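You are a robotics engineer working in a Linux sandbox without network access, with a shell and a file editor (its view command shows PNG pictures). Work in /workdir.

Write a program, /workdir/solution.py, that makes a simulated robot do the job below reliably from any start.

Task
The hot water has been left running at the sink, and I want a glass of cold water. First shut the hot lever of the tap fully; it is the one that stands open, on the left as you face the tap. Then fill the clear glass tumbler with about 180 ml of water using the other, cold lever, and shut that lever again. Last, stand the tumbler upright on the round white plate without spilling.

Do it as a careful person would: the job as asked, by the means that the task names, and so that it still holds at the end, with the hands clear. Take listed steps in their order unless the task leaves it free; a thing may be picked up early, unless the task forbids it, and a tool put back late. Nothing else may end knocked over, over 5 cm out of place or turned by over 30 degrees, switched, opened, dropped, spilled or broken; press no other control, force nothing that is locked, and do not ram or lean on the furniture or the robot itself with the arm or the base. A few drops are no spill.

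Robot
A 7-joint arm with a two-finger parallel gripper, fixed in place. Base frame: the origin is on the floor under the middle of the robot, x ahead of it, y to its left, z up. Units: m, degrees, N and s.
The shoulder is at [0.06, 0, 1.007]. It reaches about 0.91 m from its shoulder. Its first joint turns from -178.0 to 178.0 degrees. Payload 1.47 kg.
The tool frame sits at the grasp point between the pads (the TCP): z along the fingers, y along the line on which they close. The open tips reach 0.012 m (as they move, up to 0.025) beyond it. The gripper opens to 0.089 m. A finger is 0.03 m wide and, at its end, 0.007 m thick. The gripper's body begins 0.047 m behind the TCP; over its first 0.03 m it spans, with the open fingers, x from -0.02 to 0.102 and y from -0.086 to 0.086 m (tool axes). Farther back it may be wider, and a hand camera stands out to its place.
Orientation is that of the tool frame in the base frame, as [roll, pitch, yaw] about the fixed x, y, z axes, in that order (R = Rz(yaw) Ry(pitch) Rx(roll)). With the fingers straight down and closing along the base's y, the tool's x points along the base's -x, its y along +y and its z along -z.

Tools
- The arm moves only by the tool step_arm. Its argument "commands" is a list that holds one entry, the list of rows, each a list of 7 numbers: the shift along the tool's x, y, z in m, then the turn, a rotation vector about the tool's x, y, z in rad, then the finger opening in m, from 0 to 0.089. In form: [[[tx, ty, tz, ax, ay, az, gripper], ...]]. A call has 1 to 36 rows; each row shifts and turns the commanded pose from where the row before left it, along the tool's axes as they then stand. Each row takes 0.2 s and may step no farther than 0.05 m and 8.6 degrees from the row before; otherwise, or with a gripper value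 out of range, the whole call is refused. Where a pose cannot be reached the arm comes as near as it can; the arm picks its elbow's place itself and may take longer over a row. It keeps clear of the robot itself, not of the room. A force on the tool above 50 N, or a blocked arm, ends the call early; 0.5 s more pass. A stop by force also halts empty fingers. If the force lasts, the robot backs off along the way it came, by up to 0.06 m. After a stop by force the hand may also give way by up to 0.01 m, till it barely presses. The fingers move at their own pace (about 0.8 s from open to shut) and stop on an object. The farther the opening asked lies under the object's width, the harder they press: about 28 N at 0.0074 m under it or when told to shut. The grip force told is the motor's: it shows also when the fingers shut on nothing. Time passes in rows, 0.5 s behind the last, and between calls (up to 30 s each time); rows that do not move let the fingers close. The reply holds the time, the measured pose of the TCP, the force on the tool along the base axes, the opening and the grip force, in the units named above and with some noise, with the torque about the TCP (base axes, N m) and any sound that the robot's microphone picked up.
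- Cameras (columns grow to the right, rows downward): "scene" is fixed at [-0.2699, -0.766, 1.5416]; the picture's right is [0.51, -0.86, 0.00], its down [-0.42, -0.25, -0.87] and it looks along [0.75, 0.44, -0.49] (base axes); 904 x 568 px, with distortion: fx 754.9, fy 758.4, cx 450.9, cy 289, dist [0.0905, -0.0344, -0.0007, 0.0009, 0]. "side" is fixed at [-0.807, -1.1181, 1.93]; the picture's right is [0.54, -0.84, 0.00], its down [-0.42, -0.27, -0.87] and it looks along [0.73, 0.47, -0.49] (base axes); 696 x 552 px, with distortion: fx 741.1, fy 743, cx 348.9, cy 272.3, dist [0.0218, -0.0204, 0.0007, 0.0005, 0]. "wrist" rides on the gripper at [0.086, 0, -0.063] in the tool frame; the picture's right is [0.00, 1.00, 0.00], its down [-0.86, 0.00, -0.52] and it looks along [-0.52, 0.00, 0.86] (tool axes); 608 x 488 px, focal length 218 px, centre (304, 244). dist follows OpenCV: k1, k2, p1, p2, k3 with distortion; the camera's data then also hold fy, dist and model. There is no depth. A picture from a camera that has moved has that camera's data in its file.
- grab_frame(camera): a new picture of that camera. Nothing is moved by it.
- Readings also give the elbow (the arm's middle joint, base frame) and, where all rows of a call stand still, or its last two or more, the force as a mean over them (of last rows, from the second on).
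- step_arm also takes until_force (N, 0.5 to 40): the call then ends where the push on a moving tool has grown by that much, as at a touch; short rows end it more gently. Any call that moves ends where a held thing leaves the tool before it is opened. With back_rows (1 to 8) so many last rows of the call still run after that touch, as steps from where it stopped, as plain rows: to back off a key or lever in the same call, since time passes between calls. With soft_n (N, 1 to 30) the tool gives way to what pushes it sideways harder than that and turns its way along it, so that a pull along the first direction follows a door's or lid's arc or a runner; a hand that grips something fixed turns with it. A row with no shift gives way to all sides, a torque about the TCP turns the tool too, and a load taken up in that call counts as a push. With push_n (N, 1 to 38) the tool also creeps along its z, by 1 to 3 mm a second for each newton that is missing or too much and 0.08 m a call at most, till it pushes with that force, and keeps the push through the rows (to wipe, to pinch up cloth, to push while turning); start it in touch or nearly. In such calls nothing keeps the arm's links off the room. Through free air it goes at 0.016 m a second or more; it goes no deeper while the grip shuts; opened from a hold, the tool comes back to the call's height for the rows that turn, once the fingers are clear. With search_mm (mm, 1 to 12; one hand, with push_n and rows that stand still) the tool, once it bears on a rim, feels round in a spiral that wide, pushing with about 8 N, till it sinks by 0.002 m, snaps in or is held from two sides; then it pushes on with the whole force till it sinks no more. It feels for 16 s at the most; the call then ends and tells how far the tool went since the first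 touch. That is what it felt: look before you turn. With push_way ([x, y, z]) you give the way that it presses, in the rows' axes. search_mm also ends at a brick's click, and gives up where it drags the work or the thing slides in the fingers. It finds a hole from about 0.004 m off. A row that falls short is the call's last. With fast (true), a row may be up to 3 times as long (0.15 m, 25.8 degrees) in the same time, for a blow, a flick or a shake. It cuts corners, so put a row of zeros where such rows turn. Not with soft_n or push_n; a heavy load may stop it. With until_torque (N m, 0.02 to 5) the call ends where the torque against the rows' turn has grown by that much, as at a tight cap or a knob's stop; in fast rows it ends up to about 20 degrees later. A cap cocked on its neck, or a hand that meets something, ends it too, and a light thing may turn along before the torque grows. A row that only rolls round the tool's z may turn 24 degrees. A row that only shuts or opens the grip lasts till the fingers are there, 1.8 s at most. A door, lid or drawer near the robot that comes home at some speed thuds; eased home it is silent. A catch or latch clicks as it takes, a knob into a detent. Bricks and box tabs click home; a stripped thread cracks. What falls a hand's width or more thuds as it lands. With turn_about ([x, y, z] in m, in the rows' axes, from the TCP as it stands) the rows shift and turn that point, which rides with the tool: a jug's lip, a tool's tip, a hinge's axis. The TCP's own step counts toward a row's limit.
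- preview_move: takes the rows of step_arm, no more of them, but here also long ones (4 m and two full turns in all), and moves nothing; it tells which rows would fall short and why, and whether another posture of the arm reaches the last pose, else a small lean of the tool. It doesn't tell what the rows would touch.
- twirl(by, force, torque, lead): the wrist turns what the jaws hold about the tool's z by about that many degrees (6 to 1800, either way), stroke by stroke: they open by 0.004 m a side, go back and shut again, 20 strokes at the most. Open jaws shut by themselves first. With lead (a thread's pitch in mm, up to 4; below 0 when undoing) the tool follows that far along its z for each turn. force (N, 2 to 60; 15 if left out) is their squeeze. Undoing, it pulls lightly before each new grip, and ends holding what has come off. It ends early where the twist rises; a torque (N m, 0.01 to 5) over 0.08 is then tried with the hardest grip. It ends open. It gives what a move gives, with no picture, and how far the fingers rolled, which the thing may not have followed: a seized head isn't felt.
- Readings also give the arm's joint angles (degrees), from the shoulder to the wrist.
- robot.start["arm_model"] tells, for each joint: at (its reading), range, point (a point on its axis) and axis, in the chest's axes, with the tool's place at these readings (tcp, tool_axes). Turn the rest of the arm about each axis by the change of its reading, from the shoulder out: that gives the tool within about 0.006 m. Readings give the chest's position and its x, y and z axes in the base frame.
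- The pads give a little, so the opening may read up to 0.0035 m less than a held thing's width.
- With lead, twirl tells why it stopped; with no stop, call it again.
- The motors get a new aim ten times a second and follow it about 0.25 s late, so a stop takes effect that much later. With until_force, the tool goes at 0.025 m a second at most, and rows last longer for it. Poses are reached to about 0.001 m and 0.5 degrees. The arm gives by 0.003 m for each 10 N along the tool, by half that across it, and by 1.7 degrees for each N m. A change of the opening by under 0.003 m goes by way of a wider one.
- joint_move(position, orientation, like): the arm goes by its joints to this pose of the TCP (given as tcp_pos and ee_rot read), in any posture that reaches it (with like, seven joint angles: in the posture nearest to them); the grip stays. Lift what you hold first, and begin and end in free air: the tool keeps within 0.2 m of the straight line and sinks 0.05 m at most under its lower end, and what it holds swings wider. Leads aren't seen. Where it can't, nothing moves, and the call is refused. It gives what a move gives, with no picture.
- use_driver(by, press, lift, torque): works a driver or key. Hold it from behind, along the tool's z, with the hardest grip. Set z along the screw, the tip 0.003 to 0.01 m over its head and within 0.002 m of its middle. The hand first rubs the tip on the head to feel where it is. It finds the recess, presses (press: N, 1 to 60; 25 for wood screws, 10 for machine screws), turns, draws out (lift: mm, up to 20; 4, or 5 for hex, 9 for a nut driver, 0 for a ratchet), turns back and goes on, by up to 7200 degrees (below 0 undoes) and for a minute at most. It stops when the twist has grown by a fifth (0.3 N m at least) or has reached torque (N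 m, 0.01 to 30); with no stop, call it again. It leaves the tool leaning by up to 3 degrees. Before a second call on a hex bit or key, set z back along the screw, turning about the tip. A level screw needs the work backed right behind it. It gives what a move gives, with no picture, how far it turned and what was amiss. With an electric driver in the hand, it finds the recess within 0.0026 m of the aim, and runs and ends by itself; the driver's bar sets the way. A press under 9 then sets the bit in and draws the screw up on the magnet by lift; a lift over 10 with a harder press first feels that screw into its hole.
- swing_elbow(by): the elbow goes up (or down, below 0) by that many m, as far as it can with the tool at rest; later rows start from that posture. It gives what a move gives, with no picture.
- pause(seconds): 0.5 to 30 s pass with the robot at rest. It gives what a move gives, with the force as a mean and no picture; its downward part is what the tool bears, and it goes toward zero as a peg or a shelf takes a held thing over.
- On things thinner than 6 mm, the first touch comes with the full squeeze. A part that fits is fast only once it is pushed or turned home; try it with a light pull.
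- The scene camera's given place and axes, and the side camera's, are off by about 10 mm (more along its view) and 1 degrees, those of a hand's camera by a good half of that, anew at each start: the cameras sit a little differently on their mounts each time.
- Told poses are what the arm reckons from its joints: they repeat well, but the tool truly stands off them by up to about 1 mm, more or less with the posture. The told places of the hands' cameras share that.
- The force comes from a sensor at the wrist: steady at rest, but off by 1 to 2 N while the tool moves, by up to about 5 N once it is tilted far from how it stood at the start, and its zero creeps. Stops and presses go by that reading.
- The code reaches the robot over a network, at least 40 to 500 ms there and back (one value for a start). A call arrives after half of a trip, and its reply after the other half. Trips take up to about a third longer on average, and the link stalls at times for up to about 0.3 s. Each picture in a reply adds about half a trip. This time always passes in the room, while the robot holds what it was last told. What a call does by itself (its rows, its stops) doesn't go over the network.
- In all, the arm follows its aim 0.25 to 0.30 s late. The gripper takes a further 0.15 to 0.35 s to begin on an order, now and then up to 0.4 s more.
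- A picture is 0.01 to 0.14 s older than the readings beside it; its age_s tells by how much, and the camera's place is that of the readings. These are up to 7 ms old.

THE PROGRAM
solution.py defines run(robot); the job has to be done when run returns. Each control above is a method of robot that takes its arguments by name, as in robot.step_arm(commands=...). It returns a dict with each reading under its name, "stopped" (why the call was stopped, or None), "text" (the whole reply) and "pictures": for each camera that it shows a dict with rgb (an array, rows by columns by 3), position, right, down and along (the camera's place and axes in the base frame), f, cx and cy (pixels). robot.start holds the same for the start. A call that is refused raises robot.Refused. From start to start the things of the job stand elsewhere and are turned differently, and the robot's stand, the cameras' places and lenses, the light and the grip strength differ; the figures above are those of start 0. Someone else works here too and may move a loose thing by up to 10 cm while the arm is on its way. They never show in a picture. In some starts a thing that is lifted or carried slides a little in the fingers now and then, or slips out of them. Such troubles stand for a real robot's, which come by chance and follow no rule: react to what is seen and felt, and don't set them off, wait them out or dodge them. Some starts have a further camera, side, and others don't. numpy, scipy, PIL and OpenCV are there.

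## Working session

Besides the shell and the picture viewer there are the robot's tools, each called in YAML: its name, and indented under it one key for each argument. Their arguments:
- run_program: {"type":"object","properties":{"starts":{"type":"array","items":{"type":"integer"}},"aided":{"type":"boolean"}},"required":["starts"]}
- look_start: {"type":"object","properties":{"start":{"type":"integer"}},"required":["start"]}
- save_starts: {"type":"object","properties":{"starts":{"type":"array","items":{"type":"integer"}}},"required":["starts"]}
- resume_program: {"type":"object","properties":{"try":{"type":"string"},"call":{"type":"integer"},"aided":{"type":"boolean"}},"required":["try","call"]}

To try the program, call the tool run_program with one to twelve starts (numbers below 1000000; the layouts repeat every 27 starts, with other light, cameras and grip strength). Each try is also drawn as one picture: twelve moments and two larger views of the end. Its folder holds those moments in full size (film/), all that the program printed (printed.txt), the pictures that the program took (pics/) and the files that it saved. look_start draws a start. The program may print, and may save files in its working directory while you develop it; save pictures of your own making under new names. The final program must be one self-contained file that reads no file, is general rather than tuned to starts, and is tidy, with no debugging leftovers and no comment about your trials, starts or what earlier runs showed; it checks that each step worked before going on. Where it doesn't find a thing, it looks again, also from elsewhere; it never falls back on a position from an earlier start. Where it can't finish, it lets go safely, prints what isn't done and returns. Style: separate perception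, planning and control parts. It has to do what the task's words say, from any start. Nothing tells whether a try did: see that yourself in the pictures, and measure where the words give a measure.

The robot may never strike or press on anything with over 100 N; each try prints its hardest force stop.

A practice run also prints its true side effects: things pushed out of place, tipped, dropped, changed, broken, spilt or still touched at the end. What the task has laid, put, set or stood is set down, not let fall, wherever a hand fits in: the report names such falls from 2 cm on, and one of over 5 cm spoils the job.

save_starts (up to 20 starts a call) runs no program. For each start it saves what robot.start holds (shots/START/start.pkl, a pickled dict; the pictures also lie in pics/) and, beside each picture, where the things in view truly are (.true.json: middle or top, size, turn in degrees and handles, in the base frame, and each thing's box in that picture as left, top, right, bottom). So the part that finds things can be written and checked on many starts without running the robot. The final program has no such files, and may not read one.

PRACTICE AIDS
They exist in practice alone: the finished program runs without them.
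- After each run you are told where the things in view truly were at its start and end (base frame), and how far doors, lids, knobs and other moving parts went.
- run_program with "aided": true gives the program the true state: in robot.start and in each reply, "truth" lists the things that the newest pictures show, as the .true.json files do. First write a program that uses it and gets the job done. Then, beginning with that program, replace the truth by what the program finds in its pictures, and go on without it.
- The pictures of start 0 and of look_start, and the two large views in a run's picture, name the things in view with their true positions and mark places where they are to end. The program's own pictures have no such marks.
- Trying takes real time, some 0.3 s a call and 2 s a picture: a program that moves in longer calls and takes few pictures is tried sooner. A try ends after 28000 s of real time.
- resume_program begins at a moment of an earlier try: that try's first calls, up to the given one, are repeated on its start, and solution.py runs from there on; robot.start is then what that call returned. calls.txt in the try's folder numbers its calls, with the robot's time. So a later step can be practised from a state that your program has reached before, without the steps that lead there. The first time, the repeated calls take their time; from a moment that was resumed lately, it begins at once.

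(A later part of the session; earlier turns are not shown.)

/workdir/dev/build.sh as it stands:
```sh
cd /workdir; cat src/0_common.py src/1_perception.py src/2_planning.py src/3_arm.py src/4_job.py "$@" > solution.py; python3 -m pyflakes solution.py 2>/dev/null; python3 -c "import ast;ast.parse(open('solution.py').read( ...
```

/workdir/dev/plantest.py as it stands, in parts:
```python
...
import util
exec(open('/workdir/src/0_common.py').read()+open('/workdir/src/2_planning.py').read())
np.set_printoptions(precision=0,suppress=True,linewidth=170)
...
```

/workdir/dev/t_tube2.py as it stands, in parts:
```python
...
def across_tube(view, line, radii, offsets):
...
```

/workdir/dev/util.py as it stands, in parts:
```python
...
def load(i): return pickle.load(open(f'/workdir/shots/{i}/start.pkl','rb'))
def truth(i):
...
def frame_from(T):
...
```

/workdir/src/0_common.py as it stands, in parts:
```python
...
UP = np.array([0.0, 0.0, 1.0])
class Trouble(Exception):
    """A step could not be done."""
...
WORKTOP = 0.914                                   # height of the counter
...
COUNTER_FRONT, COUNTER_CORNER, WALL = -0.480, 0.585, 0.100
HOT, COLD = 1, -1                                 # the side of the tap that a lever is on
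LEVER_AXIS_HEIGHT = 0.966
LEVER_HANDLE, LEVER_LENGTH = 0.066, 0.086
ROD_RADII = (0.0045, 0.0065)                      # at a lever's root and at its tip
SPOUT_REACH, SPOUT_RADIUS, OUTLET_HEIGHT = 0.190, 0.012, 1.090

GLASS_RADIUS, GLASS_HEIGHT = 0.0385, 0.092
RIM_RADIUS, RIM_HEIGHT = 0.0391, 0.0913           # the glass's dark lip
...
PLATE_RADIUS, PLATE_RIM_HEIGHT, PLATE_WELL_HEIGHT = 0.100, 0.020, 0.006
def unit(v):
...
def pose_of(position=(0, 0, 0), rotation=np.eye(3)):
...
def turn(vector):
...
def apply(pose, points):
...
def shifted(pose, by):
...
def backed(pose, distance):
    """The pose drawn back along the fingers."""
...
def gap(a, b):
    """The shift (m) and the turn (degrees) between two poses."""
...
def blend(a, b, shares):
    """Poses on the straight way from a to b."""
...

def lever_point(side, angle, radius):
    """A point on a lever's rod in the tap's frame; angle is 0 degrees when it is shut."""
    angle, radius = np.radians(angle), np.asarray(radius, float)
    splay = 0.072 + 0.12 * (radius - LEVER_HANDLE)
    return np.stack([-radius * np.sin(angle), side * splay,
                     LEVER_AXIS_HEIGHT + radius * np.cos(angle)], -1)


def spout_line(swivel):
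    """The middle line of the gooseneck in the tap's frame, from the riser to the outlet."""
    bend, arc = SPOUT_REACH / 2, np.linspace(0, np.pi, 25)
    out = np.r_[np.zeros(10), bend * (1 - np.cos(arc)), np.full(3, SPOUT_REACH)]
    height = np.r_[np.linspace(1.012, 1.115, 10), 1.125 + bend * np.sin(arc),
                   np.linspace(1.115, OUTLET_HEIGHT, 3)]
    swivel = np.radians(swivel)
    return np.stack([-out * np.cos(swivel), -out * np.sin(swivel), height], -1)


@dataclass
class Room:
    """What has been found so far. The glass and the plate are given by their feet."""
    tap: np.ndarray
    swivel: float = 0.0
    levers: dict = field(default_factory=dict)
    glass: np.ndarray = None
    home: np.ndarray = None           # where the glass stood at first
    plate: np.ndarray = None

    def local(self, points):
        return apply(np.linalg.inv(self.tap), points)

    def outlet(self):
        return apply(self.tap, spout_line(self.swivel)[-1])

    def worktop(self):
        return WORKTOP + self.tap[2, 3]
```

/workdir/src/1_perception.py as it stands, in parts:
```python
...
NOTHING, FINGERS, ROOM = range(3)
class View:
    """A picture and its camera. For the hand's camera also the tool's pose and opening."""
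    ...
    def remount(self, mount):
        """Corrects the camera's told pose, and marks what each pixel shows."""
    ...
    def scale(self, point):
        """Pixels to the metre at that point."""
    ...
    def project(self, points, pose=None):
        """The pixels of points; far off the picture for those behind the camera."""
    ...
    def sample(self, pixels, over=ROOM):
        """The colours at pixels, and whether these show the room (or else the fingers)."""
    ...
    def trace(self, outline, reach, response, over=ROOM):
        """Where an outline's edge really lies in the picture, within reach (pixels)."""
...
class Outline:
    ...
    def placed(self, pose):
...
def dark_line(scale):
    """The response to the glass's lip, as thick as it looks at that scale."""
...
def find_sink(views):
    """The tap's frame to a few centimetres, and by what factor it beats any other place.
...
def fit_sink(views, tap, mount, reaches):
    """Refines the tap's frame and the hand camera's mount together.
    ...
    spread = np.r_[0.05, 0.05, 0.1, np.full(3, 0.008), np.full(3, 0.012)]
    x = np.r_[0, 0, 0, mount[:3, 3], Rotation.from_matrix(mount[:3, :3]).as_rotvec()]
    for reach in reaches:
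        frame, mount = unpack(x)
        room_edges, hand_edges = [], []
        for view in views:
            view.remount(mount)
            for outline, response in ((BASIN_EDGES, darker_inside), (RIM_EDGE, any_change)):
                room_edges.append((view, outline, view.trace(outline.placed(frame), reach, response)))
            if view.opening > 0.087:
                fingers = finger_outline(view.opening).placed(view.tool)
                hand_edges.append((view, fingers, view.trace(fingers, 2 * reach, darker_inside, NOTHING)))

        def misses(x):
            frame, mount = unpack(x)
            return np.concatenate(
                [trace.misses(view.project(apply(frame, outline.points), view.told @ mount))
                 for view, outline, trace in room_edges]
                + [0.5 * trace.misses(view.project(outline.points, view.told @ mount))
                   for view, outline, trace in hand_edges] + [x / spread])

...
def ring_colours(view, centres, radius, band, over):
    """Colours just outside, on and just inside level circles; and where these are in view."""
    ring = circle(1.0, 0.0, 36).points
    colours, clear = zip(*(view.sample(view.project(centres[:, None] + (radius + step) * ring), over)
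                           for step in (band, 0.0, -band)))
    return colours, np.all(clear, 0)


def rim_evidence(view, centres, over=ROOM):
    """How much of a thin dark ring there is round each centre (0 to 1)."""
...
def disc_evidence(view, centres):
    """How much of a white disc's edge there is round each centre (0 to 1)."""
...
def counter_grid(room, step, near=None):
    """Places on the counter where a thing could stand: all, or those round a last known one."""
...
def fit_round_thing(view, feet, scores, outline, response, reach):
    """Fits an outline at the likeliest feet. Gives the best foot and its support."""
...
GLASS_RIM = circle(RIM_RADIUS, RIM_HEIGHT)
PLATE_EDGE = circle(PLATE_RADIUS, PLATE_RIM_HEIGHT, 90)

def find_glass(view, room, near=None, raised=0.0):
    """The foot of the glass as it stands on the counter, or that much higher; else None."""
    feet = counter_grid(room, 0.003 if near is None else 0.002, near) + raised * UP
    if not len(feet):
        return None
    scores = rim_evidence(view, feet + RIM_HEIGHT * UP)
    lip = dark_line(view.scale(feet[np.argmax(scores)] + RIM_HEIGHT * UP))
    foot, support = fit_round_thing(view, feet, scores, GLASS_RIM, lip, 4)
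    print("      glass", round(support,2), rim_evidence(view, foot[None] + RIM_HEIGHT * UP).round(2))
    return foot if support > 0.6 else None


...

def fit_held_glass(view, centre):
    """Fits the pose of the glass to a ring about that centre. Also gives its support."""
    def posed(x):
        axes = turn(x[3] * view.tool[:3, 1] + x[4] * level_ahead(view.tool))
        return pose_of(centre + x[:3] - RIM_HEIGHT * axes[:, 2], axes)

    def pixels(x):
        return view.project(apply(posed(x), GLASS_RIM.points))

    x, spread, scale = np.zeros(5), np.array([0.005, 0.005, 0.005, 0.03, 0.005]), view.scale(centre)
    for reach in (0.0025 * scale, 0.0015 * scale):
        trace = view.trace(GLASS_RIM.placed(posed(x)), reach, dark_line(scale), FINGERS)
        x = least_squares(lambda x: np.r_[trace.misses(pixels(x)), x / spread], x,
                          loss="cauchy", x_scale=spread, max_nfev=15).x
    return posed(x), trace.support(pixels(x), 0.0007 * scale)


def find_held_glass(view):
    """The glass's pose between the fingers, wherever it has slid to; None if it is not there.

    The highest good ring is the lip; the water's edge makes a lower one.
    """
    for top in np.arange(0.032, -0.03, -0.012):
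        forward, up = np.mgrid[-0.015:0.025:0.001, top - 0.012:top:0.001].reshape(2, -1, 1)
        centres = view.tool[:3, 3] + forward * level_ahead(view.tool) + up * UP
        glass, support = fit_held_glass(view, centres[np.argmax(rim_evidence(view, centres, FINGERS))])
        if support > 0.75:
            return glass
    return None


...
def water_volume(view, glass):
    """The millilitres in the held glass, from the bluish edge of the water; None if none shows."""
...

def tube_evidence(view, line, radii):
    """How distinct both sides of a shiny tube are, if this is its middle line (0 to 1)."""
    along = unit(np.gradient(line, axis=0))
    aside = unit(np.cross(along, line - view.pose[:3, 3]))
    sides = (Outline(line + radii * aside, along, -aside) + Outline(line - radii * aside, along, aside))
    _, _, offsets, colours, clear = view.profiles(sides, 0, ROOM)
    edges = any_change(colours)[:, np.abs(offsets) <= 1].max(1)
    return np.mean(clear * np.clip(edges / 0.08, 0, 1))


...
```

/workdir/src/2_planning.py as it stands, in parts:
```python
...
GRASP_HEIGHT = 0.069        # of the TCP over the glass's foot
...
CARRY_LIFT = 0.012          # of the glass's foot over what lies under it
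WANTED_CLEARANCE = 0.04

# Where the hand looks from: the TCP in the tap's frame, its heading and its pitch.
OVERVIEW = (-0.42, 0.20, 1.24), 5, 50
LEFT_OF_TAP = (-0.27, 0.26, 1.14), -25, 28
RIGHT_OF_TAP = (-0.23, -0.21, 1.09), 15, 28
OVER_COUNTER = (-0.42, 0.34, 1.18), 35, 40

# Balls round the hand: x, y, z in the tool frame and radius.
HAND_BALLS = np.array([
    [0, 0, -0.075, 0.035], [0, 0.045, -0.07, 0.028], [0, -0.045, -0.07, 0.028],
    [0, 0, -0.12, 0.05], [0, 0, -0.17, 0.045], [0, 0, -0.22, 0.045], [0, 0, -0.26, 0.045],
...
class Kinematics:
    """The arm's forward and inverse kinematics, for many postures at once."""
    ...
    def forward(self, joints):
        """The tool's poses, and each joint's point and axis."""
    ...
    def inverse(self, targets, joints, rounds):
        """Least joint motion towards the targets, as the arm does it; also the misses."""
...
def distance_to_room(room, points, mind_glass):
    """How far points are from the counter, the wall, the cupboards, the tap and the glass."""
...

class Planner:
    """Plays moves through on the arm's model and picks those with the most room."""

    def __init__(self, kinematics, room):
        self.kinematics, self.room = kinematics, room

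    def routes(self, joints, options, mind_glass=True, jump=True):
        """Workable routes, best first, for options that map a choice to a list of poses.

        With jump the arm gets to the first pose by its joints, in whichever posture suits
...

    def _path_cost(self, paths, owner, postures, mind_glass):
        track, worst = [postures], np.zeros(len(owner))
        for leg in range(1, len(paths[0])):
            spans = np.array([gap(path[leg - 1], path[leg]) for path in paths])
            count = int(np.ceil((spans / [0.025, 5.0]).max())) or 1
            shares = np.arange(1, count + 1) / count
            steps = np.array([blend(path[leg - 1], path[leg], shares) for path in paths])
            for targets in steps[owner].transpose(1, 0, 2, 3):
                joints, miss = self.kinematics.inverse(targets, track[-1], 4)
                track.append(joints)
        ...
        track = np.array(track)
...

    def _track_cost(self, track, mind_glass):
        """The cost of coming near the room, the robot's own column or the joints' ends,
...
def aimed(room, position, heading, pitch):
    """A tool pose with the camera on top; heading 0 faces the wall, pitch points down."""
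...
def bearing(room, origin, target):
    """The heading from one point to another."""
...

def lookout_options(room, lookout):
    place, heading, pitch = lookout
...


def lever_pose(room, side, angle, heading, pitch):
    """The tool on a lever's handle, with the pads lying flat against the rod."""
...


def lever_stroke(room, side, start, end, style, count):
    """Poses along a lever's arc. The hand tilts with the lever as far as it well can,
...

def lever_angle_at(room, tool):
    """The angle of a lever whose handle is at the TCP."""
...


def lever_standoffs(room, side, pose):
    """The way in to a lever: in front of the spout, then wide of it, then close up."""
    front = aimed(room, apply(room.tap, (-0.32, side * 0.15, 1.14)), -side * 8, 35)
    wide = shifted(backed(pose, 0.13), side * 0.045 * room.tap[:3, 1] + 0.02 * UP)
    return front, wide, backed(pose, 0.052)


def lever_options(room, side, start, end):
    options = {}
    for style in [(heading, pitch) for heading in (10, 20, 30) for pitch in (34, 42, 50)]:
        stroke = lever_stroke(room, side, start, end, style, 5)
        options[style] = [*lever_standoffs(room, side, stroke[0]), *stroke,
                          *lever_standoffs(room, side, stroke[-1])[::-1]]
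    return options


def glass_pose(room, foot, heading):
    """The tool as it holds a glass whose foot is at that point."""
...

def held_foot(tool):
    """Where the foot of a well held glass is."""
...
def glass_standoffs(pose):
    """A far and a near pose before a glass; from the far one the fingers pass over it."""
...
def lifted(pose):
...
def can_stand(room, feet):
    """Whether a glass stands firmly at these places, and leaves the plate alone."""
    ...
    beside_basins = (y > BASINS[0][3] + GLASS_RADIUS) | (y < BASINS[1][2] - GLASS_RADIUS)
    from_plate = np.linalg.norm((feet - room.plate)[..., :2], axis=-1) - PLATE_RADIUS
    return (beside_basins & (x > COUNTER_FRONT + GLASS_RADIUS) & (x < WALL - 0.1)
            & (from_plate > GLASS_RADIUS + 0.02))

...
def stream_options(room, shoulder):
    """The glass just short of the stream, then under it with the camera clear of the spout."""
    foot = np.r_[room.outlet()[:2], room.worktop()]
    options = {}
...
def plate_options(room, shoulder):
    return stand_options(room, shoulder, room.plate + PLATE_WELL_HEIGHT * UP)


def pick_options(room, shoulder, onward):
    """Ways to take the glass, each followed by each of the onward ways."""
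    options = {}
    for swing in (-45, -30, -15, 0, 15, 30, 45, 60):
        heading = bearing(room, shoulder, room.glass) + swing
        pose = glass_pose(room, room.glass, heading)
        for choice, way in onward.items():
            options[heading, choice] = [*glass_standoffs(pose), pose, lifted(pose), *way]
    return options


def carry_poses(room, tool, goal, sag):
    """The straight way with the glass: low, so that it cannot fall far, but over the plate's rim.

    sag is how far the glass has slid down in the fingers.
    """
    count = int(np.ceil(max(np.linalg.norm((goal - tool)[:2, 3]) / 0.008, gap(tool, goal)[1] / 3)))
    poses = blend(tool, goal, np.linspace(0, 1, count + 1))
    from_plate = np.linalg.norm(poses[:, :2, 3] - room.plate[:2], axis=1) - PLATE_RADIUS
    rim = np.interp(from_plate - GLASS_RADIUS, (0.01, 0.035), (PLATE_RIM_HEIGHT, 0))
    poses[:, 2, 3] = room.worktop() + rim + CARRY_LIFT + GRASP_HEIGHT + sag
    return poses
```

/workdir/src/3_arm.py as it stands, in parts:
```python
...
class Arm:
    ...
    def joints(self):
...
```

```bash
cd /workdir; cp -r src dev/src_ctx3; python3 - <<'E'
import re
p='src/0_common.py'; s=open(p).read()
s=s.replace("SPOUT_REACH, SPOUT_RADIUS, OUTLET_HEIGHT = 0.190, 0.012, 1.090","SPOUT_REACH, SPOUT_RADIUS, OUTLET_HEIGHT = 0.191, 0.011, 1.086")
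a=s.index("def lever_point"); b=s.index("@dataclass")
s=s[:a]+'''def lever_point(side, angle, radius):
    """Points on a lever's rod in the tap's frame; angle is 0 degrees when it is shut."""
    angle, radius = np.broadcast_arrays(np.radians(angle), radius)
    splay = 0.072 + 0.12 * (radius - LEVER_HANDLE)
    return np.stack([-radius * np.sin(angle), side * splay,
                     LEVER_AXIS_HEIGHT + radius * np.cos(angle)], -1)


def spout_line(swivel):
    """The middle line of the gooseneck in the tap's frame, from the riser to the outlet."""
    bend, arc = SPOUT_REACH / 2, np.linspace(0, np.pi, 37)
    out = np.r_[np.zeros(9), bend * (1 - np.cos(arc)), np.full(2, SPOUT_REACH)]
    height = np.r_[np.linspace(1.012, 1.094, 9), 1.102 + bend * np.sin(arc), 1.094, OUTLET_HEIGHT]
    swivel = np.radians(swivel)
    return np.stack([-out * np.cos(swivel), -out * np.sin(swivel), height], -1)


@dataclass
class Room:
    """What has been found so far; None for what has not. Glass and plate are given by feet."""
    tap: np.ndarray
    swivel: float = 0.0
    levers: dict = field(default_factory=lambda: {HOT: None, COLD: None})
    glass: np.ndarray = None
    home: np.ndarray = None           # where the glass stood at first
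    plate: np.ndarray = None

    def local(self, points):
        return apply(np.linalg.inv(self.tap), points)

    def outlet(self):
        return apply(self.tap, spout_line(self.swivel)[-1])

    def from_plate(self, points):
        """The level distance from the plate's edge, below 0 over the plate."""
        if self.plate is None:
            return np.full(np.shape(points)[:-1], np.inf)
        return np.linalg.norm((points - self.plate)[..., :2], axis=-1) - PLATE_RADIUS

    def ground(self, points):
        """The places under points where a glass would stand: on the counter or in the plate."""
        places = np.array(points, float)
        places[..., 2] = WORKTOP + PLATE_WELL_HEIGHT * (self.from_plate(places) < 0)
        return places

'''
open(p,'w').write(s)

p='src/1_perception.py'; s=open(p).read()
a=s.index("def find_glass("); b=s.index("def fit_held_glass")
s=s[:a]+'''def find_glass(view, room, near=None):
    """The foot of the glass as it stands on the counter or the plate, or None."""
    feet = room.ground(counter_grid(room, 0.003 if near is None else 0.002, near))
    if not len(feet):
        return None
    scores = rim_evidence(view, feet + RIM_HEIGHT * UP)
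    lip = dark_line(view.scale(feet[np.argmax(scores)] + RIM_HEIGHT * UP))
    foot, support = fit_round_thing(view, feet, scores, GLASS_RIM, lip, 4)
    distinct = rim_evidence(view, foot[None] + RIM_HEIGHT * UP)[0] > 0.45
    return foot if support > 0.6 and distinct else None


def find_plate(view, room, near=None):
    """The point of the counter under the plate's middle, or None."""
    feet = counter_grid(room, 0.005, near)
    scores = disc_evidence(view, feet + PLATE_RIM_HEIGHT * UP)
    foot, support = fit_round_thing(view, feet, scores, PLATE_EDGE, whiter_inside, 7)
    return foot if support > 0.7 else None


'''+s[b:]
a=s.index("def tube_evidence")
s=s[:a]+'''def across_tube(view, lines, radius, offsets):
    """Colours across tubes with these middle lines, at offsets that count in radii."""
    aside = radius * unit(np.cross(np.gradient(lines, axis=-2), lines - view.pose[:3, 3]))
    points = lines[..., None, :] + aside[..., None, :] * np.reshape(offsets, (-1, 1))
    colours, clear = view.sample(view.project(points))
    return colours, clear.all(-1)


def find_lever(view, room, side):
    """A lever's angle, or None. The view has to be from the other side of the tap.

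    From there the rod stands against a plain ground, and its underside is a dark band.
    """
    angles, radii = np.arange(-6, 86, 0.5), np.linspace(0.03, LEVER_LENGTH - 0.006, 20)
    rods = apply(room.tap, lever_point(side, angles[:, None], radii))
    thickness = np.interp(radii, (0.02, LEVER_LENGTH), ROD_RADII)[:, None]
    colours, clear = across_tube(view, rods, side * thickness, (-1.3, 0.65, 1.7))
    over, band, under = np.moveaxis(colours.mean(-1), -1, 0)
    scores = np.mean(clear * (np.minimum(over, under) - band), 1)
    return angles[np.argmax(scores)] if scores.max() > 0.2 else None


def find_swivel(views, room):
    """How far the spout is swung round, from the streaks that its chrome shows; or None."""
    angles, offsets = np.arange(-60.0, 60.1), np.linspace(-2.2, 2.2, 23)
    middles = np.abs(offsets[1:] + offsets[:-1]) / 2
    spouts = apply(room.tap, [spout_line(angle)[24:] for angle in angles])
    scores = 0
    for view in views:
        colours, clear = across_tube(view, spouts, SPOUT_RADIUS, offsets)
        streaks = np.linalg.norm(np.diff(colours, axis=-2), axis=-1)
        streaks = streaks / (streaks + 0.1)
        inside, outside = streaks[..., middles < 1], streaks[..., middles > 1.2]
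        scores = scores + np.mean(clear * (inside.mean(-1) - outside.mean(-1)), 1)
    return angles[np.argmax(scores)] if scores.max() > 0.2 else None

'''
s=s.replace('''                room_edges.append((view, outline, view.trace(outline.placed(frame), reach, response)))
''','''                trace = view.trace(outline.placed(frame), reach, response)
                room_edges.append((view, outline, trace))
''')
s=s.replace('''                hand_edges.append((view, fingers, view.trace(fingers, 2 * reach, darker_inside, NOTHING)))
''','''                trace = view.trace(fingers, 2 * reach, darker_inside, NOTHING)
                hand_edges.append((view, fingers, trace))
''')
s=s.replace('''        glass, support = fit_held_glass(view, centres[np.argmax(rim_evidence(view, centres, FINGERS))])
''','''        likeliest = centres[np.argmax(rim_evidence(view, centres, FINGERS))]
        glass, support = fit_held_glass(view, likeliest)
''')
s=s.replace('''    colours, clear = zip(*(view.sample(view.project(centres[:, None] + (radius + step) * ring), over)
                           for step in (band, 0.0, -band)))
''','''    pixels = [view.project(centres[:, None] + (radius + step) * ring) for step in (band, 0, -band)]
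    colours, clear = zip(*(view.sample(part, over) for part in pixels))
''')
open(p,'w').write(s)

p='src/2_planning.py'; s=open(p).read()
a=s.index("WANTED_CLEARANCE"); b=s.index("# Balls round the hand")
s=s[:a]+'''WANTED_CLEARANCE = 0.04
FREE_HEIGHT = 1.16          # of the TCP, from where on the hand passes well over the glass
JUMP_COST = 0.4             # what a change of posture has to gain over a straight move

# Places for the hand: the TCP in the tap's frame, its heading and its pitch. The gates lie
# well before the tap, on either side; the hand goes to the tap and leaves it through them.
GATES = {HOT: ((-0.41, 0.20, 1.24), 5, 50), COLD: ((-0.40, -0.18, 1.24), 0, 50)}
BESIDE_TAP = {HOT: ((-0.26, 0.26, 1.14), -22, 28), COLD: ((-0.25, -0.23, 1.13), 15, 28)}
OVER_COUNTER = (-0.41, 0.34, 1.18), 35, 40

'''+s[b:]
a=s.index("@dataclass\nclass Route"); b=s.index("    def _path_cost")
s=s[:a]+'''@dataclass
class Route:
    """Tool poses to go through. With a posture, the arm jumps to the first by its joints."""
    choice: object
    poses: list
    cost: float
    posture: np.ndarray = None


class Planner:
    """Plays moves through on the arm's model and picks those with the most room.

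    Options map each choice to a list of poses. Routes come best first.
    """

    def __init__(self, kinematics, room):
        self.kinematics, self.room = kinematics, room

    def straight_routes(self, joints, options, mind_glass):
        """The workable routes that go on from the arm's posture as it is."""
        postures = np.tile(joints, (len(options), 1))
        here = self.kinematics.forward(postures[:1])[0][0]
        costs = self._path_cost([[here, *poses] for poses in options.values()],
                                np.arange(len(options)), postures, mind_glass)
        return best_first(Route(*option, cost) for option, cost in zip(options.items(), costs))

    def jump_routes(self, joints, options, mind_glass):
        """The workable routes that begin in whichever posture suits them."""
        paths, entries = list(options.values()), list(options.items())
        seeds = [np.vstack([joints, self.kinematics.seeds(path[0])]) for path in paths]
        owner = np.repeat(np.arange(len(paths)), len(seeds[0]))
        firsts = np.array([path[0] for path in paths])[owner]
        postures, miss = self.kinematics.inverse(firsts, np.vstack(seeds), 30)
        costs = np.where(miss < 0.001, self._jump_cost(joints, postures), np.inf)
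        owner, postures, costs = (values[np.isfinite(costs)] for values in (owner, postures, costs))
        if not len(owner):
            return []
        costs = costs + self._path_cost(paths, owner, postures, mind_glass)
        return best_first(Route(*entries[index], cost, posture)
                          for index, cost, posture in zip(owner, costs, postures))

    def _jump_cost(self, joints, postures):
        shares = np.linspace(0, 1, 17)[:, None, None]
        track = joints + shares * (postures - joints)
        places = np.array([self.kinematics.forward(step)[0][:, :3, 3] for step in track])
        line = places[0] + shares * (places[-1] - places[0])
        strays = np.linalg.norm(places - line, axis=-1).max(0) > 0.17
        sinks = places[..., 2].min(0) < np.minimum(places[0, :, 2], places[-1, :, 2]) - 0.04
        grazes = distance_to_room(self.room, places[1:], True).min(0) < 0.09
        cost = self._track_cost(track[1:], True) + np.abs(postures - joints).max(1) / 300
        return np.where(strays | sinks | grazes, np.inf, cost + JUMP_COST)

'''+s[b:]
s=s.replace('''class Planner:
    """Plays''','''def best_first(routes):
    return sorted((route for route in routes if np.isfinite(route.cost)), key=lambda r: r.cost)


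class Planner:
    """Plays''')
a=s.index("def lookout_options"); b=s.index("def lever_pose")
s=s[:a]+'''def place_pose(room, place, ahead=0.0, swing=0.0):
    (x, y, z), heading, pitch = place
    return aimed(room, apply(room.tap, (x + ahead, y, z)), heading + swing, pitch)


def free_pose(room, tool):
    """A pose near the tool's, and well clear of everything: a gate, or straight over it."""
    x, y, z = room.local(tool[:3, 3])
    if x > -0.33 and abs(y) < 0.3:
        return place_pose(room, GATES[HOT if y > 0 else COLD])
    return shifted(tool, max(FREE_HEIGHT - z, 0) * UP)


def lookout_options(room, place):
    """The way to a place to look from, and back out."""
    poses = {(ahead, swing): place_pose(room, place, ahead, swing)
             for ahead in (-0.02, 0.0, 0.02) for swing in (-8, 0, 8)}
    return {key: [free_pose(room, pose), pose, free_pose(room, pose)] for key, pose in poses.items()}


'''+s[b:]
a=s.index("def lever_angle_at"); b=s.index("def glass_pose")
s=s[:a]+'''def lever_standoffs(room, side, pose):
    """The way in to a lever: through the gate, wide of the spout, then close up."""
    wide = shifted(backed(pose, 0.13), side * 0.045 * room.tap[:3, 1] + 0.02 * UP)
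    return place_pose(room, GATES[side]), wide, backed(pose, 0.052)


def lever_options(room, side, start, end):
    options = {}
    for style in [(heading, pitch) for heading in (10, 20, 30) for pitch in (34, 42, 50)]:
        stroke = lever_stroke(room, side, start, end, style, 5)
        options[style] = [*lever_standoffs(room, side, stroke[0]), *stroke,
                          *lever_standoffs(room, side, stroke[-1])[::-1]]
    return options


'''+s[b:]
s=s.replace('''    from_plate = np.linalg.norm((feet - room.plate)[..., :2], axis=-1) - PLATE_RADIUS
    return (beside_basins & (x > COUNTER_FRONT + GLASS_RADIUS) & (x < WALL - 0.1)
            & (from_plate > GLASS_RADIUS + 0.02))''','''    return (beside_basins & (x > COUNTER_FRONT + GLASS_RADIUS) & (x < WALL - 0.1)
            & (room.from_plate(feet) > GLASS_RADIUS + 0.02))''')
s=s.replace("foot = np.r_[room.outlet()[:2], room.worktop()]","foot = room.ground(room.outlet())")
s=s.replace("room.plate + PLATE_WELL_HEIGHT * UP","room.ground(room.plate)")
a=s.index("def pick_options")
s=s[:a]+'''def pick_options(room, shoulder, onward):
    """Ways to take the glass, each followed by each of the onward ways."""
    options = {}
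    for swing in (-45, -30, -15, 0, 15, 30, 45, 60):
        heading = bearing(room, shoulder, room.glass) + swing
        pose = glass_pose(room, room.glass, heading)
        far, near = glass_standoffs(pose)
        high = shifted(far, (FREE_HEIGHT - far[2, 3]) * UP)
        for choice, way in onward.items():
            options[heading, choice] = [high, far, near, pose, lifted(pose), *way]
    return options


def carry_poses(room, tool, goal, higher):
    """The straight way with the glass: low, so that it cannot fall far, but over the plate's rim.

    higher allows for a glass that hangs low in the fingers.
    """
    count = int(np.ceil(max(np.linalg.norm((goal - tool)[:2, 3]) / 0.008, gap(tool, goal)[1] / 3)))
    poses = blend(tool, goal, np.linspace(0, 1, count + 1))
    rim = np.interp(room.from_plate(poses[:, :3, 3]) - GLASS_RADIUS, (0.01, 0.035),
                    (PLATE_RIM_HEIGHT, 0))
    poses[:, 2, 3] = WORKTOP + rim + CARRY_LIFT + GRASP_HEIGHT + higher
    return poses

'''
open(p,'w').write(s)
E
grep -n "worktop()" src/*.py; cat dev/plantest.py | head -40
```

```text
src/4_job.py:179:        return self.room.glass[2] - self.room.worktop()
src/4_job.py:207:        height = self.room.worktop() + GLASS_HEIGHT + 0.055
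src/4_job.py:246:                self.set_down(glass, np.r_[glass[:2, 3], room.worktop()])
import sys,time; sys.path.insert(0,'/workdir/dev')
import util
exec(open('/workdir/src/0_common.py').read()+open('/workdir/src/2_planning.py').read())
np.set_printoptions(precision=0,suppress=True,linewidth=170)
def end(k,r):
    q=r.posture[None]; worst=1
    for a,b in zip(r.poses,r.poses[1:]):
        for t in blend(a,b,np.linspace(0,1,10)): q,_=k.inverse(t[None],q,3)
    return q[0]
for i in map(int,sys.argv[1:]):
    s=util.load(i); T=util.truth(i); room=Room(util.frame_from(T)); room.glass=np.r_[T['tumbler']['centre'][:2],WORKTOP]; room.plate=np.array(T['plate']['top'])
    k=Kinematics(s); P=Planner(k,room); q=s['joint angles']; sh=k.shoulder
    print(i,np.round(room.local(sh)[:2]*100))
    def do(name,opts,**kw):
        global q
        t=time.time(); rs=P.routes(q,opts,**kw)
        if not rs: print('   ',name,'NONE'); return
        r=rs[0]; q=end(k,r); P._path_cost([r.poses],np.array([0]),r.posture[None],kw.get('mind_glass',True)) if len(r.poses)>1 else 0; l=P.least[0]*1000;  print('   ',name,len(rs),'cost %.2f'%r.cost,np.round(r.choice),r.posture,'%.1fs'%(time.time()-t),{int(j):int(l[j]) for j in np.where(l<30)[0]} if len(r.poses)>1 else ''); return r
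    do('A',lookout_options(room,(-.42,.2,1.24),5,50))
    do('B',lookout_options(room,(-.27,.26,1.14),-25,28))
    do('hot',lever_options(room,HOT,60,-10))
    do('cold',lever_options(room,COLD,0,24))
    do('pick',pick_options(room,sh,{h:w for h,w in stream_options(room,sh).items()}),mind_glass=False)
    do('park',stand_options(room,sh,room.glass),mind_glass=False,jump=False)
    do('shut',lever_options(room,COLD,22,-10))
    do('plate',pick_options(room,sh,{h:w for h,w in stand_options(room,sh,room.plate).items()}),mind_glass=False)
```

```bash
cd /workdir; cat > src/3_arm.py <<'E'

# ======================================================================================
# Control: the arm
# ======================================================================================

ROW_TIME, MOST_ROWS = 0.2, 36
OPEN, ROUND_LEVER, ON_GLASS, SHUT = 0.089, 0.04, 0.06, 0.0      # the fingers' openings


def glide(start, targets, speed):
    """Poses, one for each row, that ease from each target to the next."""
    poses = []
    for target in targets:
        shift, angle = gap(start, target)
        if shift > 0.0003 or angle > 0.1:
            count = int(np.ceil(1.5 * max(shift / speed, angle / (200 * speed)) / ROW_TIME))
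            shares = np.arange(1, count + 1) / count
            poses.extend(blend(start, target, shares ** 2 * (3 - 2 * shares)))
            start = target
    return poses


class Arm:
    """Moves the tool, keeping track of the commanded pose that each row builds on."""

    def __init__(self, robot):
        self.robot, self.reading = robot, robot.start
        self.command = self.measured()
        self.opening = OPEN

    def measured(self):
        rotation = Rotation.from_euler("xyz", self.reading["ee_rot"], degrees=True)
        return pose_of(self.reading["tcp_pos"], rotation.as_matrix())

    def joints(self):
        return np.array(self.reading["joint angles"], float)

    def width(self):
        return self.reading["gripper_width"]

    def follow(self, poses, **guards):
        """One row for each pose. Tells whether the arm went through without a stop."""
        for first in range(0, len(poses), MOST_ROWS):
            rows, last = [], self.command
            for pose in poses[first:first + MOST_ROWS]:
                step, last = np.linalg.inv(last) @ pose, pose
                twist = Rotation.from_matrix(step[:3, :3]).as_rotvec()
                rows.append([*step[:3, 3].tolist(), *twist.tolist(), self.opening])
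            self.reading = self.robot.step_arm(commands=[rows], **guards)
            if self.reading["stopped"]:
                self.command = self.measured()
                return False
            self.command = last
        return True

    def move(self, *targets, speed=0.2, **guards):
        return self.follow(glide(self.command, targets, speed), **guards)

    def go(self, *targets, speed=0.2):
        """A move through free air."""
        if not self.move(*targets, speed=speed):
            raise Trouble(f"the arm was stopped on its way ({self.reading['stopped']})")

    def jump(self, pose, posture):
        """A move by the joints. Tells whether the robot took it on."""
        orientation = Rotation.from_matrix(pose[:3, :3]).as_euler("xyz", degrees=True)
        try:
            self.reading = self.robot.joint_move(position=pose[:3, 3].tolist(),
                                                 orientation=orientation.tolist(),
                                                 like=posture.tolist())
        except self.robot.Refused:
            return False
        if self.reading["stopped"]:
            self.command = self.measured()
            raise Trouble(f"the arm was stopped on its way ({self.reading['stopped']})")
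        self.command = pose
        return True

    def grip(self, opening, **guards):
        self.opening = opening
        self.follow([self.command] * 2, **guards)

    def rest(self):
        """Lets the tool settle, and takes up any offset that a stop or a yield has left."""
        self.reading = self.robot.pause(seconds=0.5)
        shift, angle = gap(self.command, self.measured())
        if shift > 0.0015 or angle > 0.6:
            self.command = self.measured()

E
cat > src/4_job.py <<'E'

# ======================================================================================
# Control: the job
# ======================================================================================

WANTED_ML, CLOSE_ENOUGH_ML = 180.0, 6.0
GENTLE_STREAM = 22.0        # degrees of the cold lever
PAST_SHUT = -12.0           # a shutting stroke aims here and ends at the lever's stop
SHUT_WITHIN = 4.5           # degrees
FIRST_DIP = 3.0             # seconds in the stream, to learn how fast the water comes
DIP_TRANSIT = 0.8           # seconds of water that the way into the stream and out of it gives
ROWS_TO_A_LEG = 12          # the glass is looked at after so many rows of a carry
SLID, MOST_SAG = 0.005, 0.030       # how far down in the fingers a glass has slid, and can slide


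class Job:
    """The steps of the job. Each checks its result, and raises Trouble if it cannot get it."""

    def __init__(self, robot):
        self.robot, self.arm = robot, Arm(robot)
        self.kinematics = Kinematics(robot.start)
        self.mount = np.eye(4)
        self.room = self.planner = None
        self.holding, self.sag = False, 0.0
        self.volume = self.seconds_in_stream = 0.0

    # ---------------------------------------------------------------- getting about

    def reach(self, options, mind_glass):
        """Goes to the first pose of the option that suits best. Gives its route, or None.

        A jump can end in another posture than was asked; then the routes are weighed anew.
        """
        arm, planner = self.arm, self.planner
        for jumps_left in (2, 1, 0):
            routes = planner.straight_routes(arm.joints(), options, mind_glass)[:1]
            if jumps_left:
                routes += planner.jump_routes(arm.joints(), options, mind_glass)[:8]
            for route in best_first(routes):
                if route.posture is None:
                    arm.go(route.poses[0])
                    return route
                if arm.jump(route.poses[0], route.posture):
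                    if np.abs(arm.joints() - route.posture).max() < 6:
                        return route
                    break
            else:
                return None
        return None

    def travel(self, options, mind_glass=True):
        """Like reach, but it gets clear first, and makes a detour where there is no direct way."""
        self.arm.go(free_pose(self.room, self.arm.command))
        for detour in (None, GATES[HOT], OVER_COUNTER, GATES[COLD]):
            if detour is None or self.reach(lookout_options(self.room, detour), True):
                route = self.reach(options, mind_glass)
                if route:
                    return route
        raise Trouble("the arm finds no way there")

    def look(self):
        self.arm.rest()
        picture = self.robot.grab_frame(camera="wrist")["pictures"]["wrist"]
        view = View(picture, self.arm.measured(), self.arm.width())
        view.remount(self.mount)
        return view

    def look_from(self, place):
        self.arm.go(self.travel(lookout_options(self.room, place)).poses[1])
        return self.look()

    # ---------------------------------------------------------------- finding things

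    def search_sink(self, views):
        """The tap's frame, roughly. While it is in doubt the hand turns to look elsewhere."""
        roll = -np.sign(self.arm.joints()[-1]) * np.radians(55)
        axis = self.kinematics.tool[:3, :3].T @ self.kinematics.axes[-1]
        for _ in range(4):
            tap, lead = find_sink(views)
            if lead > 1.12:
                return tap
            self.arm.go(self.arm.command @ pose_of(rotation=turn(roll * axis)))
            views.append(self.look())
        raise Trouble("the sink is nowhere to be seen")

    def calibrate(self, views, reaches):
        """Fits the tap's frame and the camera's mount. Tells whether the fit is good."""
        views = [view for view in views if view.tool is not None]
        tap, mount, support = fit_sink(views, self.room.tap, self.mount, reaches)
        if support > 0.5:
            self.room.tap, self.mount = tap, mount
        return support > 0.5

    def search(self, find, name):
        """Looks for a loose thing from one place after another."""
        for place in (GATES[HOT], OVER_COUNTER, BESIDE_TAP[HOT], GATES[COLD]):
            found = find(self.look_from(place), self.room)
            if found is not None:
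                return found
        raise Trouble(f"{name} is nowhere to be seen standing on the counter")

    def read_lever(self, side):
        for place in (BESIDE_TAP[-side], GATES[-side]):
            angle = find_lever(self.look_from(place), self.room, side)
            if angle is not None:
                return angle
        raise Trouble("the lever cannot be made out")

    def watch_plate(self, view):
        found = find_plate(view, self.room, self.room.plate)
        if found is not None:
            self.room.plate = found

    # ---------------------------------------------------------------- the levers

    def turn_lever(self, side, end):
        """Takes a lever by its handle, turns it to that angle or to its stop, and lets go."""
        arm, room = self.arm, self.room
        start = room.levers[side]
        route = self.travel(lever_options(room, side, start, end))
        _, wide, near, on_handle = route.poses[:4]
        arm.opening = ROUND_LEVER
        arm.go(wide, near)
        room.levers[side] = None
        if arm.move(on_handle, until_force=6):
            arm.grip(SHUT, soft_n=3)
            arm.command = arm.measured()
            if ROD_RADII[0] < arm.width() < 3 * ROD_RADII[1]:
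                along_axis = room.tap[:3, 1]
                aside = (arm.command - on_handle)[:3, 3] @ along_axis * along_axis
                rows = int(abs(end - start) / 4) + 1
                stroke = lever_stroke(room, side, start, end, route.choice, rows + 1)
                arm.follow([shifted(pose, aside) for pose in stroke[1:]], until_force=20)
                if end < 0:
                    self.press_home()
            arm.grip(ROUND_LEVER)
        arm.rest()
        arm.go(*lever_standoffs(room, side, arm.command)[::-1])

    def press_home(self):
        """Pushes the held lever at its stop, until it gives no farther."""
        arm, onward = self.arm, self.room.tap[:3, 0]
        for _ in range(3):
            before = arm.measured()
            arm.move(shifted(arm.command, 0.008 * onward), speed=0.01, until_force=16)
            if (arm.measured() - before)[:3, 3] @ onward < 0.0005:
                return

    def set_lever(self, side, end, will_do):
        """Turns a lever until a picture shows it at an angle that will do."""
        levers = self.room.levers
        for turns_left in (3, 2, 1, 0):
            if levers[side] is None:
                levers[side] = self.read_lever(side)
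            if will_do(levers[side]):
                return
            if turns_left:
                self.turn_lever(side, end)
        raise Trouble(f"the lever stays at {levers[side]:.0f} degrees")

    def shut_lever(self, side):
        self.set_lever(side, PAST_SHUT, lambda angle: angle < SHUT_WITHIN)

    # ---------------------------------------------------------------- the glass

    def close_in(self, heading):
        """Brings the open fingers round the glass, looking as they come.

        Tells whether that worked; it does not if the glass has been moved meanwhile.
        """
        arm, room = self.arm, self.room
        arm.opening = OPEN
        for stage, leeway in enumerate((0.02, 0.008)):
            arm.go(glass_standoffs(glass_pose(room, room.glass, heading))[stage])
            expected, room.glass = room.glass, find_glass(self.look(), room, room.glass)
            if room.glass is None or np.linalg.norm(room.glass - expected) > leeway:
                return False
        if not arm.move(glass_pose(room, room.glass, heading), until_force=4):
            return False
        glass = find_held_glass(self.look())
        return glass is not None and np.linalg.norm(glass[:3, 3] - room.glass) < 0.008

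    def grips_glass(self):
        return self.arm.width() > ON_GLASS + 0.008

    def take_glass(self, onward):
        """Grips the glass from the side and lifts it. Gives the choice among the onward ways."""
        arm, room = self.arm, self.room
        for _ in range(5):
            if room.glass is None:
                room.glass = self.search(find_glass, "the glass")
            options = pick_options(room, self.kinematics.shoulder, onward)
            heading, choice = self.travel(options, mind_glass=False).choice
            if self.close_in(heading):
                arm.grip(ON_GLASS)
                if self.grips_glass():
                    self.holding = True
                    arm.move(lifted(arm.command), speed=0.04)
                    return choice
            self.withdraw()
        raise Trouble("the glass cannot be gripped")

    def withdraw(self):
        """Opens the fingers and takes them straight up, clear of wherever the glass may be."""
        arm = self.arm
        self.holding = False
        if arm.opening != OPEN:
            arm.grip(OPEN)
        rise = WORKTOP + GLASS_HEIGHT + 0.055 - arm.command[2, 3]
        arm.go(shifted(arm.command, max(rise, 0) * UP), speed=0.08)

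    def check_hold(self):
        """Feels and looks how the glass hangs. Gives the view, and the glass's pose if it shows."""
        view = self.look()
        if not self.grips_glass():
            self.room.glass = None
            self.withdraw()
            return view, None
        glass = find_held_glass(view)
        self.sag = MOST_SAG if glass is None else held_foot(view.tool)[2] - glass[2, 3]
        return view, glass

    def slack(self):
        """How much higher the hand has to be for a glass that has slid."""
        return self.sag if self.sag > SLID else 0.0

    def bring(self, ways):
        """Carries the glass to the first pose of one of the ways, and gives that way.

        It takes the glass first, and anew whenever it has slid or slipped.
        """
        arm, room, shoulder = self.arm, self.room, self.kinematics.shoulder
        choice, bumps = None, 0
        for _ in range(40):
            if not self.holding:
                choice, bumps = self.take_glass(ways(room, shoulder)), 0
            elif choice is None:
                routes = self.planner.straight_routes(arm.joints(), ways(room, shoulder), False)
                choice = routes[0].choice if routes else 0
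            view, _ = self.check_hold()
            if not self.holding:
                continue
            self.watch_plate(view)
            if self.slack() and can_stand(room, held_foot(arm.command)):
                self.lower(room.ground(held_foot(arm.command)))
                self.let_go()
                continue
            if bumps > 2:
                raise Trouble("something is in the way of the glass")
            way = ways(room, shoulder)[choice]
            poses = carry_poses(room, arm.command, way[0], self.slack() + bumps * CARRY_LIFT)
            if gap(arm.command, poses[0])[0] > 0.002:
                arm.move(poses[0], speed=0.04)
            if gap(poses[0], poses[-1])[0] < 0.005:
                return way
            bumps += not arm.follow(poses[1:ROWS_TO_A_LEG + 1], until_force=2.5)
        raise Trouble("the glass does not get there")

    def lower(self, foot):
        """Lowers the glass onto that point by feel. Gives how much too early it touched."""
        arm = self.arm
        down = shifted(arm.command, foot - held_foot(arm.command))
        if arm.move(shifted(down, -0.009 * UP), speed=0.012, until_force=3):
            raise Trouble("there is nothing under the glass to stand it on")
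        return (arm.measured() - down)[2, 3] - self.sag

    def let_go(self):
        """Releases the standing glass and takes the hand back and up."""
        arm = self.arm
        self.room.glass = self.room.ground(held_foot(arm.command))
        arm.grip(OPEN)
        self.holding = False
        arm.rest()
        far, near = glass_standoffs(arm.command)
        arm.go(near, speed=0.06)
        arm.go(far)

    def see_it_stand(self):
        view = self.look()
        self.watch_plate(view)
        self.room.glass = find_glass(view, self.room, self.room.glass)
        if self.room.glass is None:
            self.room.glass = self.search(find_glass, "the glass")

    def park_glass(self):
        self.lower(held_foot(self.bring(parking_options)[1]))
        self.let_go()
        self.see_it_stand()

    def dip(self, ready, under, seconds):
        """Holds the glass in the stream for about that long."""
        arm = self.arm
        ready, under = (shifted(pose, self.slack() * UP) for pose in (ready, under))
        rows = int(np.clip(round((seconds - DIP_TRANSIT) / ROW_TIME), 0, MOST_ROWS - 11))
        self.seconds_in_stream += DIP_TRANSIT + rows * ROW_TIME
        way_in, way_out = glide(arm.command, [under], 0.1), glide(under, [ready], 0.1)
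        if not arm.follow(way_in + [under] * rows + way_out):
            arm.go(ready)

    def fill(self):
        """Dips the glass in the stream, reading the level each time, till it holds enough.

        Where the level does not show, it is reckoned from the flow so far.
        """
        way = self.bring(stream_options)
        for _ in range(10):
            missing = WANTED_ML - self.volume
            if missing < CLOSE_ENOUGH_ML:
                return
            if not self.volume and self.seconds_in_stream > 2.5 * FIRST_DIP:
                raise Trouble("no water shows in the glass")
            flow = self.volume and self.volume / self.seconds_in_stream
            portion = missing if missing < 60 else missing - 30
            self.dip(*way, portion / flow if flow else FIRST_DIP)
            view, glass = self.check_hold()
            if not self.holding:
                self.volume = self.seconds_in_stream = 0.0
                raise Trouble("the glass has slipped out of the fingers")
            level = None if glass is None else water_volume(view, glass)
            self.volume = level or flow * self.seconds_in_stream
        raise Trouble(f"the glass holds only {self.volume:.0f} ml")

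    # ---------------------------------------------------------------- the steps

    def survey(self):
        """Finds the sink, the levers, the spout, the plate and the glass."""
        arm, start = self.arm, self.robot.start
        if self.room is None:
            self.views = [View(picture, arm.measured(), arm.width()) if camera == "wrist"
                          else View(picture) for camera, picture in start["pictures"].items()]
            self.room = Room(self.search_sink(self.views))
            self.planner = Planner(self.kinematics, self.room)
        room, views = self.room, self.views

    def shut_hot(self):
        self.shut_lever(HOT)
E
```

```text
(no output)
```

```bash
cd /workdir; python3 - <<'E'
p='src/4_job.py'; s=open(p).read()
s=s[:s.index("    def survey(self):")]+'''    def survey(self):
        """Finds the sink, the spout, the levers, the plate and the glass."""
        views = self.views
        self.room = room = Room(self.search_sink(views))
        self.planner = Planner(self.kinematics, room)
        for place in (GATES[HOT], OVER_COUNTER, GATES[COLD]):
            views.append(self.look_from(place))
            room.tap = find_sink(views)[0]
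            if self.calibrate(views, (12, 8, 5, 3)):
                break
        else:
            raise Trouble("the sink does not look as expected")
        for place in (BESIDE_TAP[HOT], GATES[COLD], BESIDE_TAP[COLD]):
            views.append(self.look_from(place))
        swivel = find_swivel(views[-4:], room) if self.calibrate(views, (5, 3, 2)) else None
        if swivel is None:
            raise Trouble("the tap does not look as expected")
        overview, left, _, right = views[-4:]
        room.swivel = swivel
        room.levers = {HOT: find_lever(right, room, HOT), COLD: find_lever(left, room, COLD)}
        room.plate = find_plate(overview, room)
        room.glass = room.home = find_glass(overview, room)

    def shut_hot(self):
        self.shut_lever(HOT)

    def draw_water(self):
        room = self.room
        if room.plate is None:
            room.plate = self.search(find_plate, "the plate")
        if room.home is None:
            room.glass = room.home = self.search(find_glass, "the glass")
        if not self.filled():
            self.running = True
            self.set_lever(COLD, GENTLE_STREAM, lambda angle: abs(angle - GENTLE_STREAM) < 7)
            self.fill()
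        self.turn_off()
        print(f"The glass holds about {self.volume:.0f} ml.")

    def turn_off(self):
        """Frees the hand, and shuts the cold lever if it has been opened."""
        if self.holding:
            self.lower(held_foot(self.bring(parking_options)[1]))
            self.let_go()
            self.see_it_stand()
        if self.running:
            self.shut_lever(COLD)
            self.running = False

    def serve(self):
        room = self.room
        for _ in range(4):
            if abs(self.lower(held_foot(self.bring(plate_options)[1]))) > LEVEL_WITHIN:
                self.bring(parking_options)         # back to where the plate can be seen anew
                continue
            self.let_go()
            self.see_it_stand()
            if room.from_plate(room.glass) + PLATE_RADIUS < CENTRED_WITHIN:
                self.get_clear()
                return
        raise Trouble("the glass does not come to stand in the middle of the plate")

    def make_safe(self):
        """Puts the glass down, turns the water off and takes the hand away, as far as it can."""
        self.attempt(self.turn_off)
        if self.holding:
            print("The glass is still in the hand.")
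        elif self.room:
            self.attempt(self.get_clear)
        if self.running:
            print("The cold water may still be running.")

    def attempt(self, step):
        """Runs a step, and once more if it fails. Tells whether it worked."""
        for _ in range(2):
            try:
                step()
                return True
            except (Trouble, self.robot.Refused) as trouble:
                print(f"Trouble: {trouble}.")
        return False


def run(robot):
    job = Job(robot)
    steps = [("find the things", job.survey),
             ("shut the hot lever", job.shut_hot),
             ("draw the cold water", job.draw_water),
             ("stand the glass on the plate", job.serve)]
    for number, (_, step) in enumerate(steps):
        if not job.attempt(step):
            job.make_safe()
            print("Not done:", "; ".join(name for name, _ in steps[number:]))
            return
    print("Done.")
'''
s=s.replace('''    def park_glass(self):
        self.lower(held_foot(self.bring(parking_options)[1]))
        self.let_go()
        self.see_it_stand()

''','')
s=s.replace('''SLID, MOST_SAG = 0.005, 0.030       # how far down in the fingers a glass has slid, and can slide
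''','''SLID, MOST_SAG = 0.005, 0.030                   # of the glass, down between the fingers
LEVEL_WITHIN, CENTRED_WITHIN = 0.0045, 0.025    # of the glass's foot in the plate
''')
s=s.replace('''        self.mount = np.eye(4)
        self.room = self.planner = None
        self.holding, self.sag = False, 0.0
        self.volume = self.seconds_in_stream = 0.0
''','''        self.views = [View(picture, self.arm.measured(), self.arm.width()) if camera == "wrist"
                      else View(picture) for camera, picture in robot.start["pictures"].items()]
        self.mount = np.eye(4)
        self.room = self.planner = None
        self.holding = self.running = False
        self.sag = self.volume = self.seconds_in_stream = 0.0
''')
s=s.replace('''    def travel(self, options, mind_glass=True):''','''    def get_clear(self):
        self.arm.go(free_pose(self.room, self.arm.command))

    def travel(self, options, mind_glass=True):''')
s=s.replace('''        self.arm.go(free_pose(self.room, self.arm.command))
        for detour''','''        self.get_clear()
        for detour''')
s=s.replace('''            if bumps > 2:
''','''            if bumps > 4:
''')
s=s.replace('''            poses = carry_poses(room, arm.command, way[0], self.slack() + bumps * CARRY_LIFT)
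''','''            higher = self.slack() + min(bumps, 2) * CARRY_LIFT
            poses = carry_poses(room, arm.command, way[0], higher)
''')
s=s.replace("-0.009 * UP), speed=0.012","-0.01 * UP), speed=0.012")
s=s.replace('''    def fill(self):
''','''    def filled(self):
        return self.volume > WANTED_ML - CLOSE_ENOUGH_ML

    def fill(self):
''')
s=s.replace('''            missing = WANTED_ML - self.volume
            if missing < CLOSE_ENOUGH_ML:
                return
''','''            if self.filled():
                return
''')
s=s.replace('''            flow = self.volume and self.volume / self.seconds_in_stream
''','''            flow = self.volume / max(self.seconds_in_stream, DIP_TRANSIT)
            missing = WANTED_ML - self.volume
''')
open(p,'w').write(s)
E
cd dev; python3 - <<'E'
from lib import *
import util
for i in range(27):
    s=util.load(i); T=util.truth(i); room=Room(util.frame_from(T)); K=Kinematics(s)
    print(i, room.local(np.array(s['tcp_pos'])).round(3), room.local(K.shoulder).round(3), room.local(np.array(T['plate']['top'])).round(2) if 'plate' in T else None)
E
```

```text
0 [-0.422  0.235  1.22 ] [-0.745  0.234  1.007] [-0.02  0.53  0.92]
1 [-0.631  0.335  1.25 ] [-0.777  0.041  1.007] [-0.14  0.44  0.92]
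2 [-0.53   0.375  1.251] [-0.777  0.141  1.007] [-0.11  0.51  0.92]
3 [-0.561  0.392  1.253] [-0.795  0.099  1.007] [-0.07  0.48  0.92]
4 [-0.501  0.186  1.286] [-0.727  0.041  1.007] [-0.1   0.44  0.92]
5 [-0.516  0.261  1.276] [-0.745  0.049  1.007] [-0.08  0.58  0.92]
6 [-0.381  0.301  1.238] [-0.695  0.183  1.007] [-0.09  0.66  0.92]
7 [-0.377 -0.079  1.203] [-0.695  0.183  1.007] [0.01 0.5  0.92]
8 [-0.462  0.04   1.209] [-0.745  0.233  1.007] [-0.06  0.58  0.92]
9 [-0.511  0.027  1.28 ] [-0.745  0.233  1.007] [-0.04  0.57  0.92]
10 [-0.518  0.014  1.291] [-0.777  0.041  1.007] [-0.11  0.55  0.92]
11 [-0.53   0.048  1.21 ] [-0.795  0.099  1.007] [-0.08  0.49  0.92]
12 [-0.521 -0.013  1.276] [-0.777  0.041  1.007] [-0.12  0.47  0.92]
13 [-0.584  0.428  1.217] [-0.777  0.041  1.007] [-0.06  0.45  0.92]
14 [-0.475  0.24   1.229] [-0.795  0.133  1.007] [-0.15  0.45  0.92]
15 [-0.519 -0.044  1.266] [-0.777 -0.009  1.007] [-0.17  0.43  0.92]
16 [-0.312  0.261  1.185] [-0.694  0.283  1.007] [-0.08  0.61  0.92]
17 [-0.449  0.192  1.26 ] [-0.795  0.099  1.007] [-0.08  0.45  0.92]
18 [-0.488 -0.024  1.273] [-0.744  0.134  1.007] [0.01 0.59 0.92]
19 [-0.399  0.238  1.237] [-0.745  0.233  1.007] [-0.07  0.6   0.92]
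20 [-0.459  0.246  1.198] [-0.777  0.141  1.007] [-0.01  0.4   0.92]
21 [-0.573  0.172  1.252] [-0.795 -0.051  1.007] [-0.11  0.42  0.92]
22 [-0.533  0.385  1.284] [-0.744  0.233  1.007] [-0.06  0.59  0.92]
23 [-0.517  0.071  1.238] [-0.777  0.091  1.007] [-0.13  0.54  0.92]
24 [-0.582  0.324  1.209] [-0.744  0.033  1.007] [-0.1   0.51  0.92]
25 [-0.539  0.158  1.184] [-0.777  0.041  1.007] [-0.14  0.44  0.92]
26 [-0.517  0.083  1.282] [-0.795  0.133  1.007] [-0.13  0.51  0.92]
```

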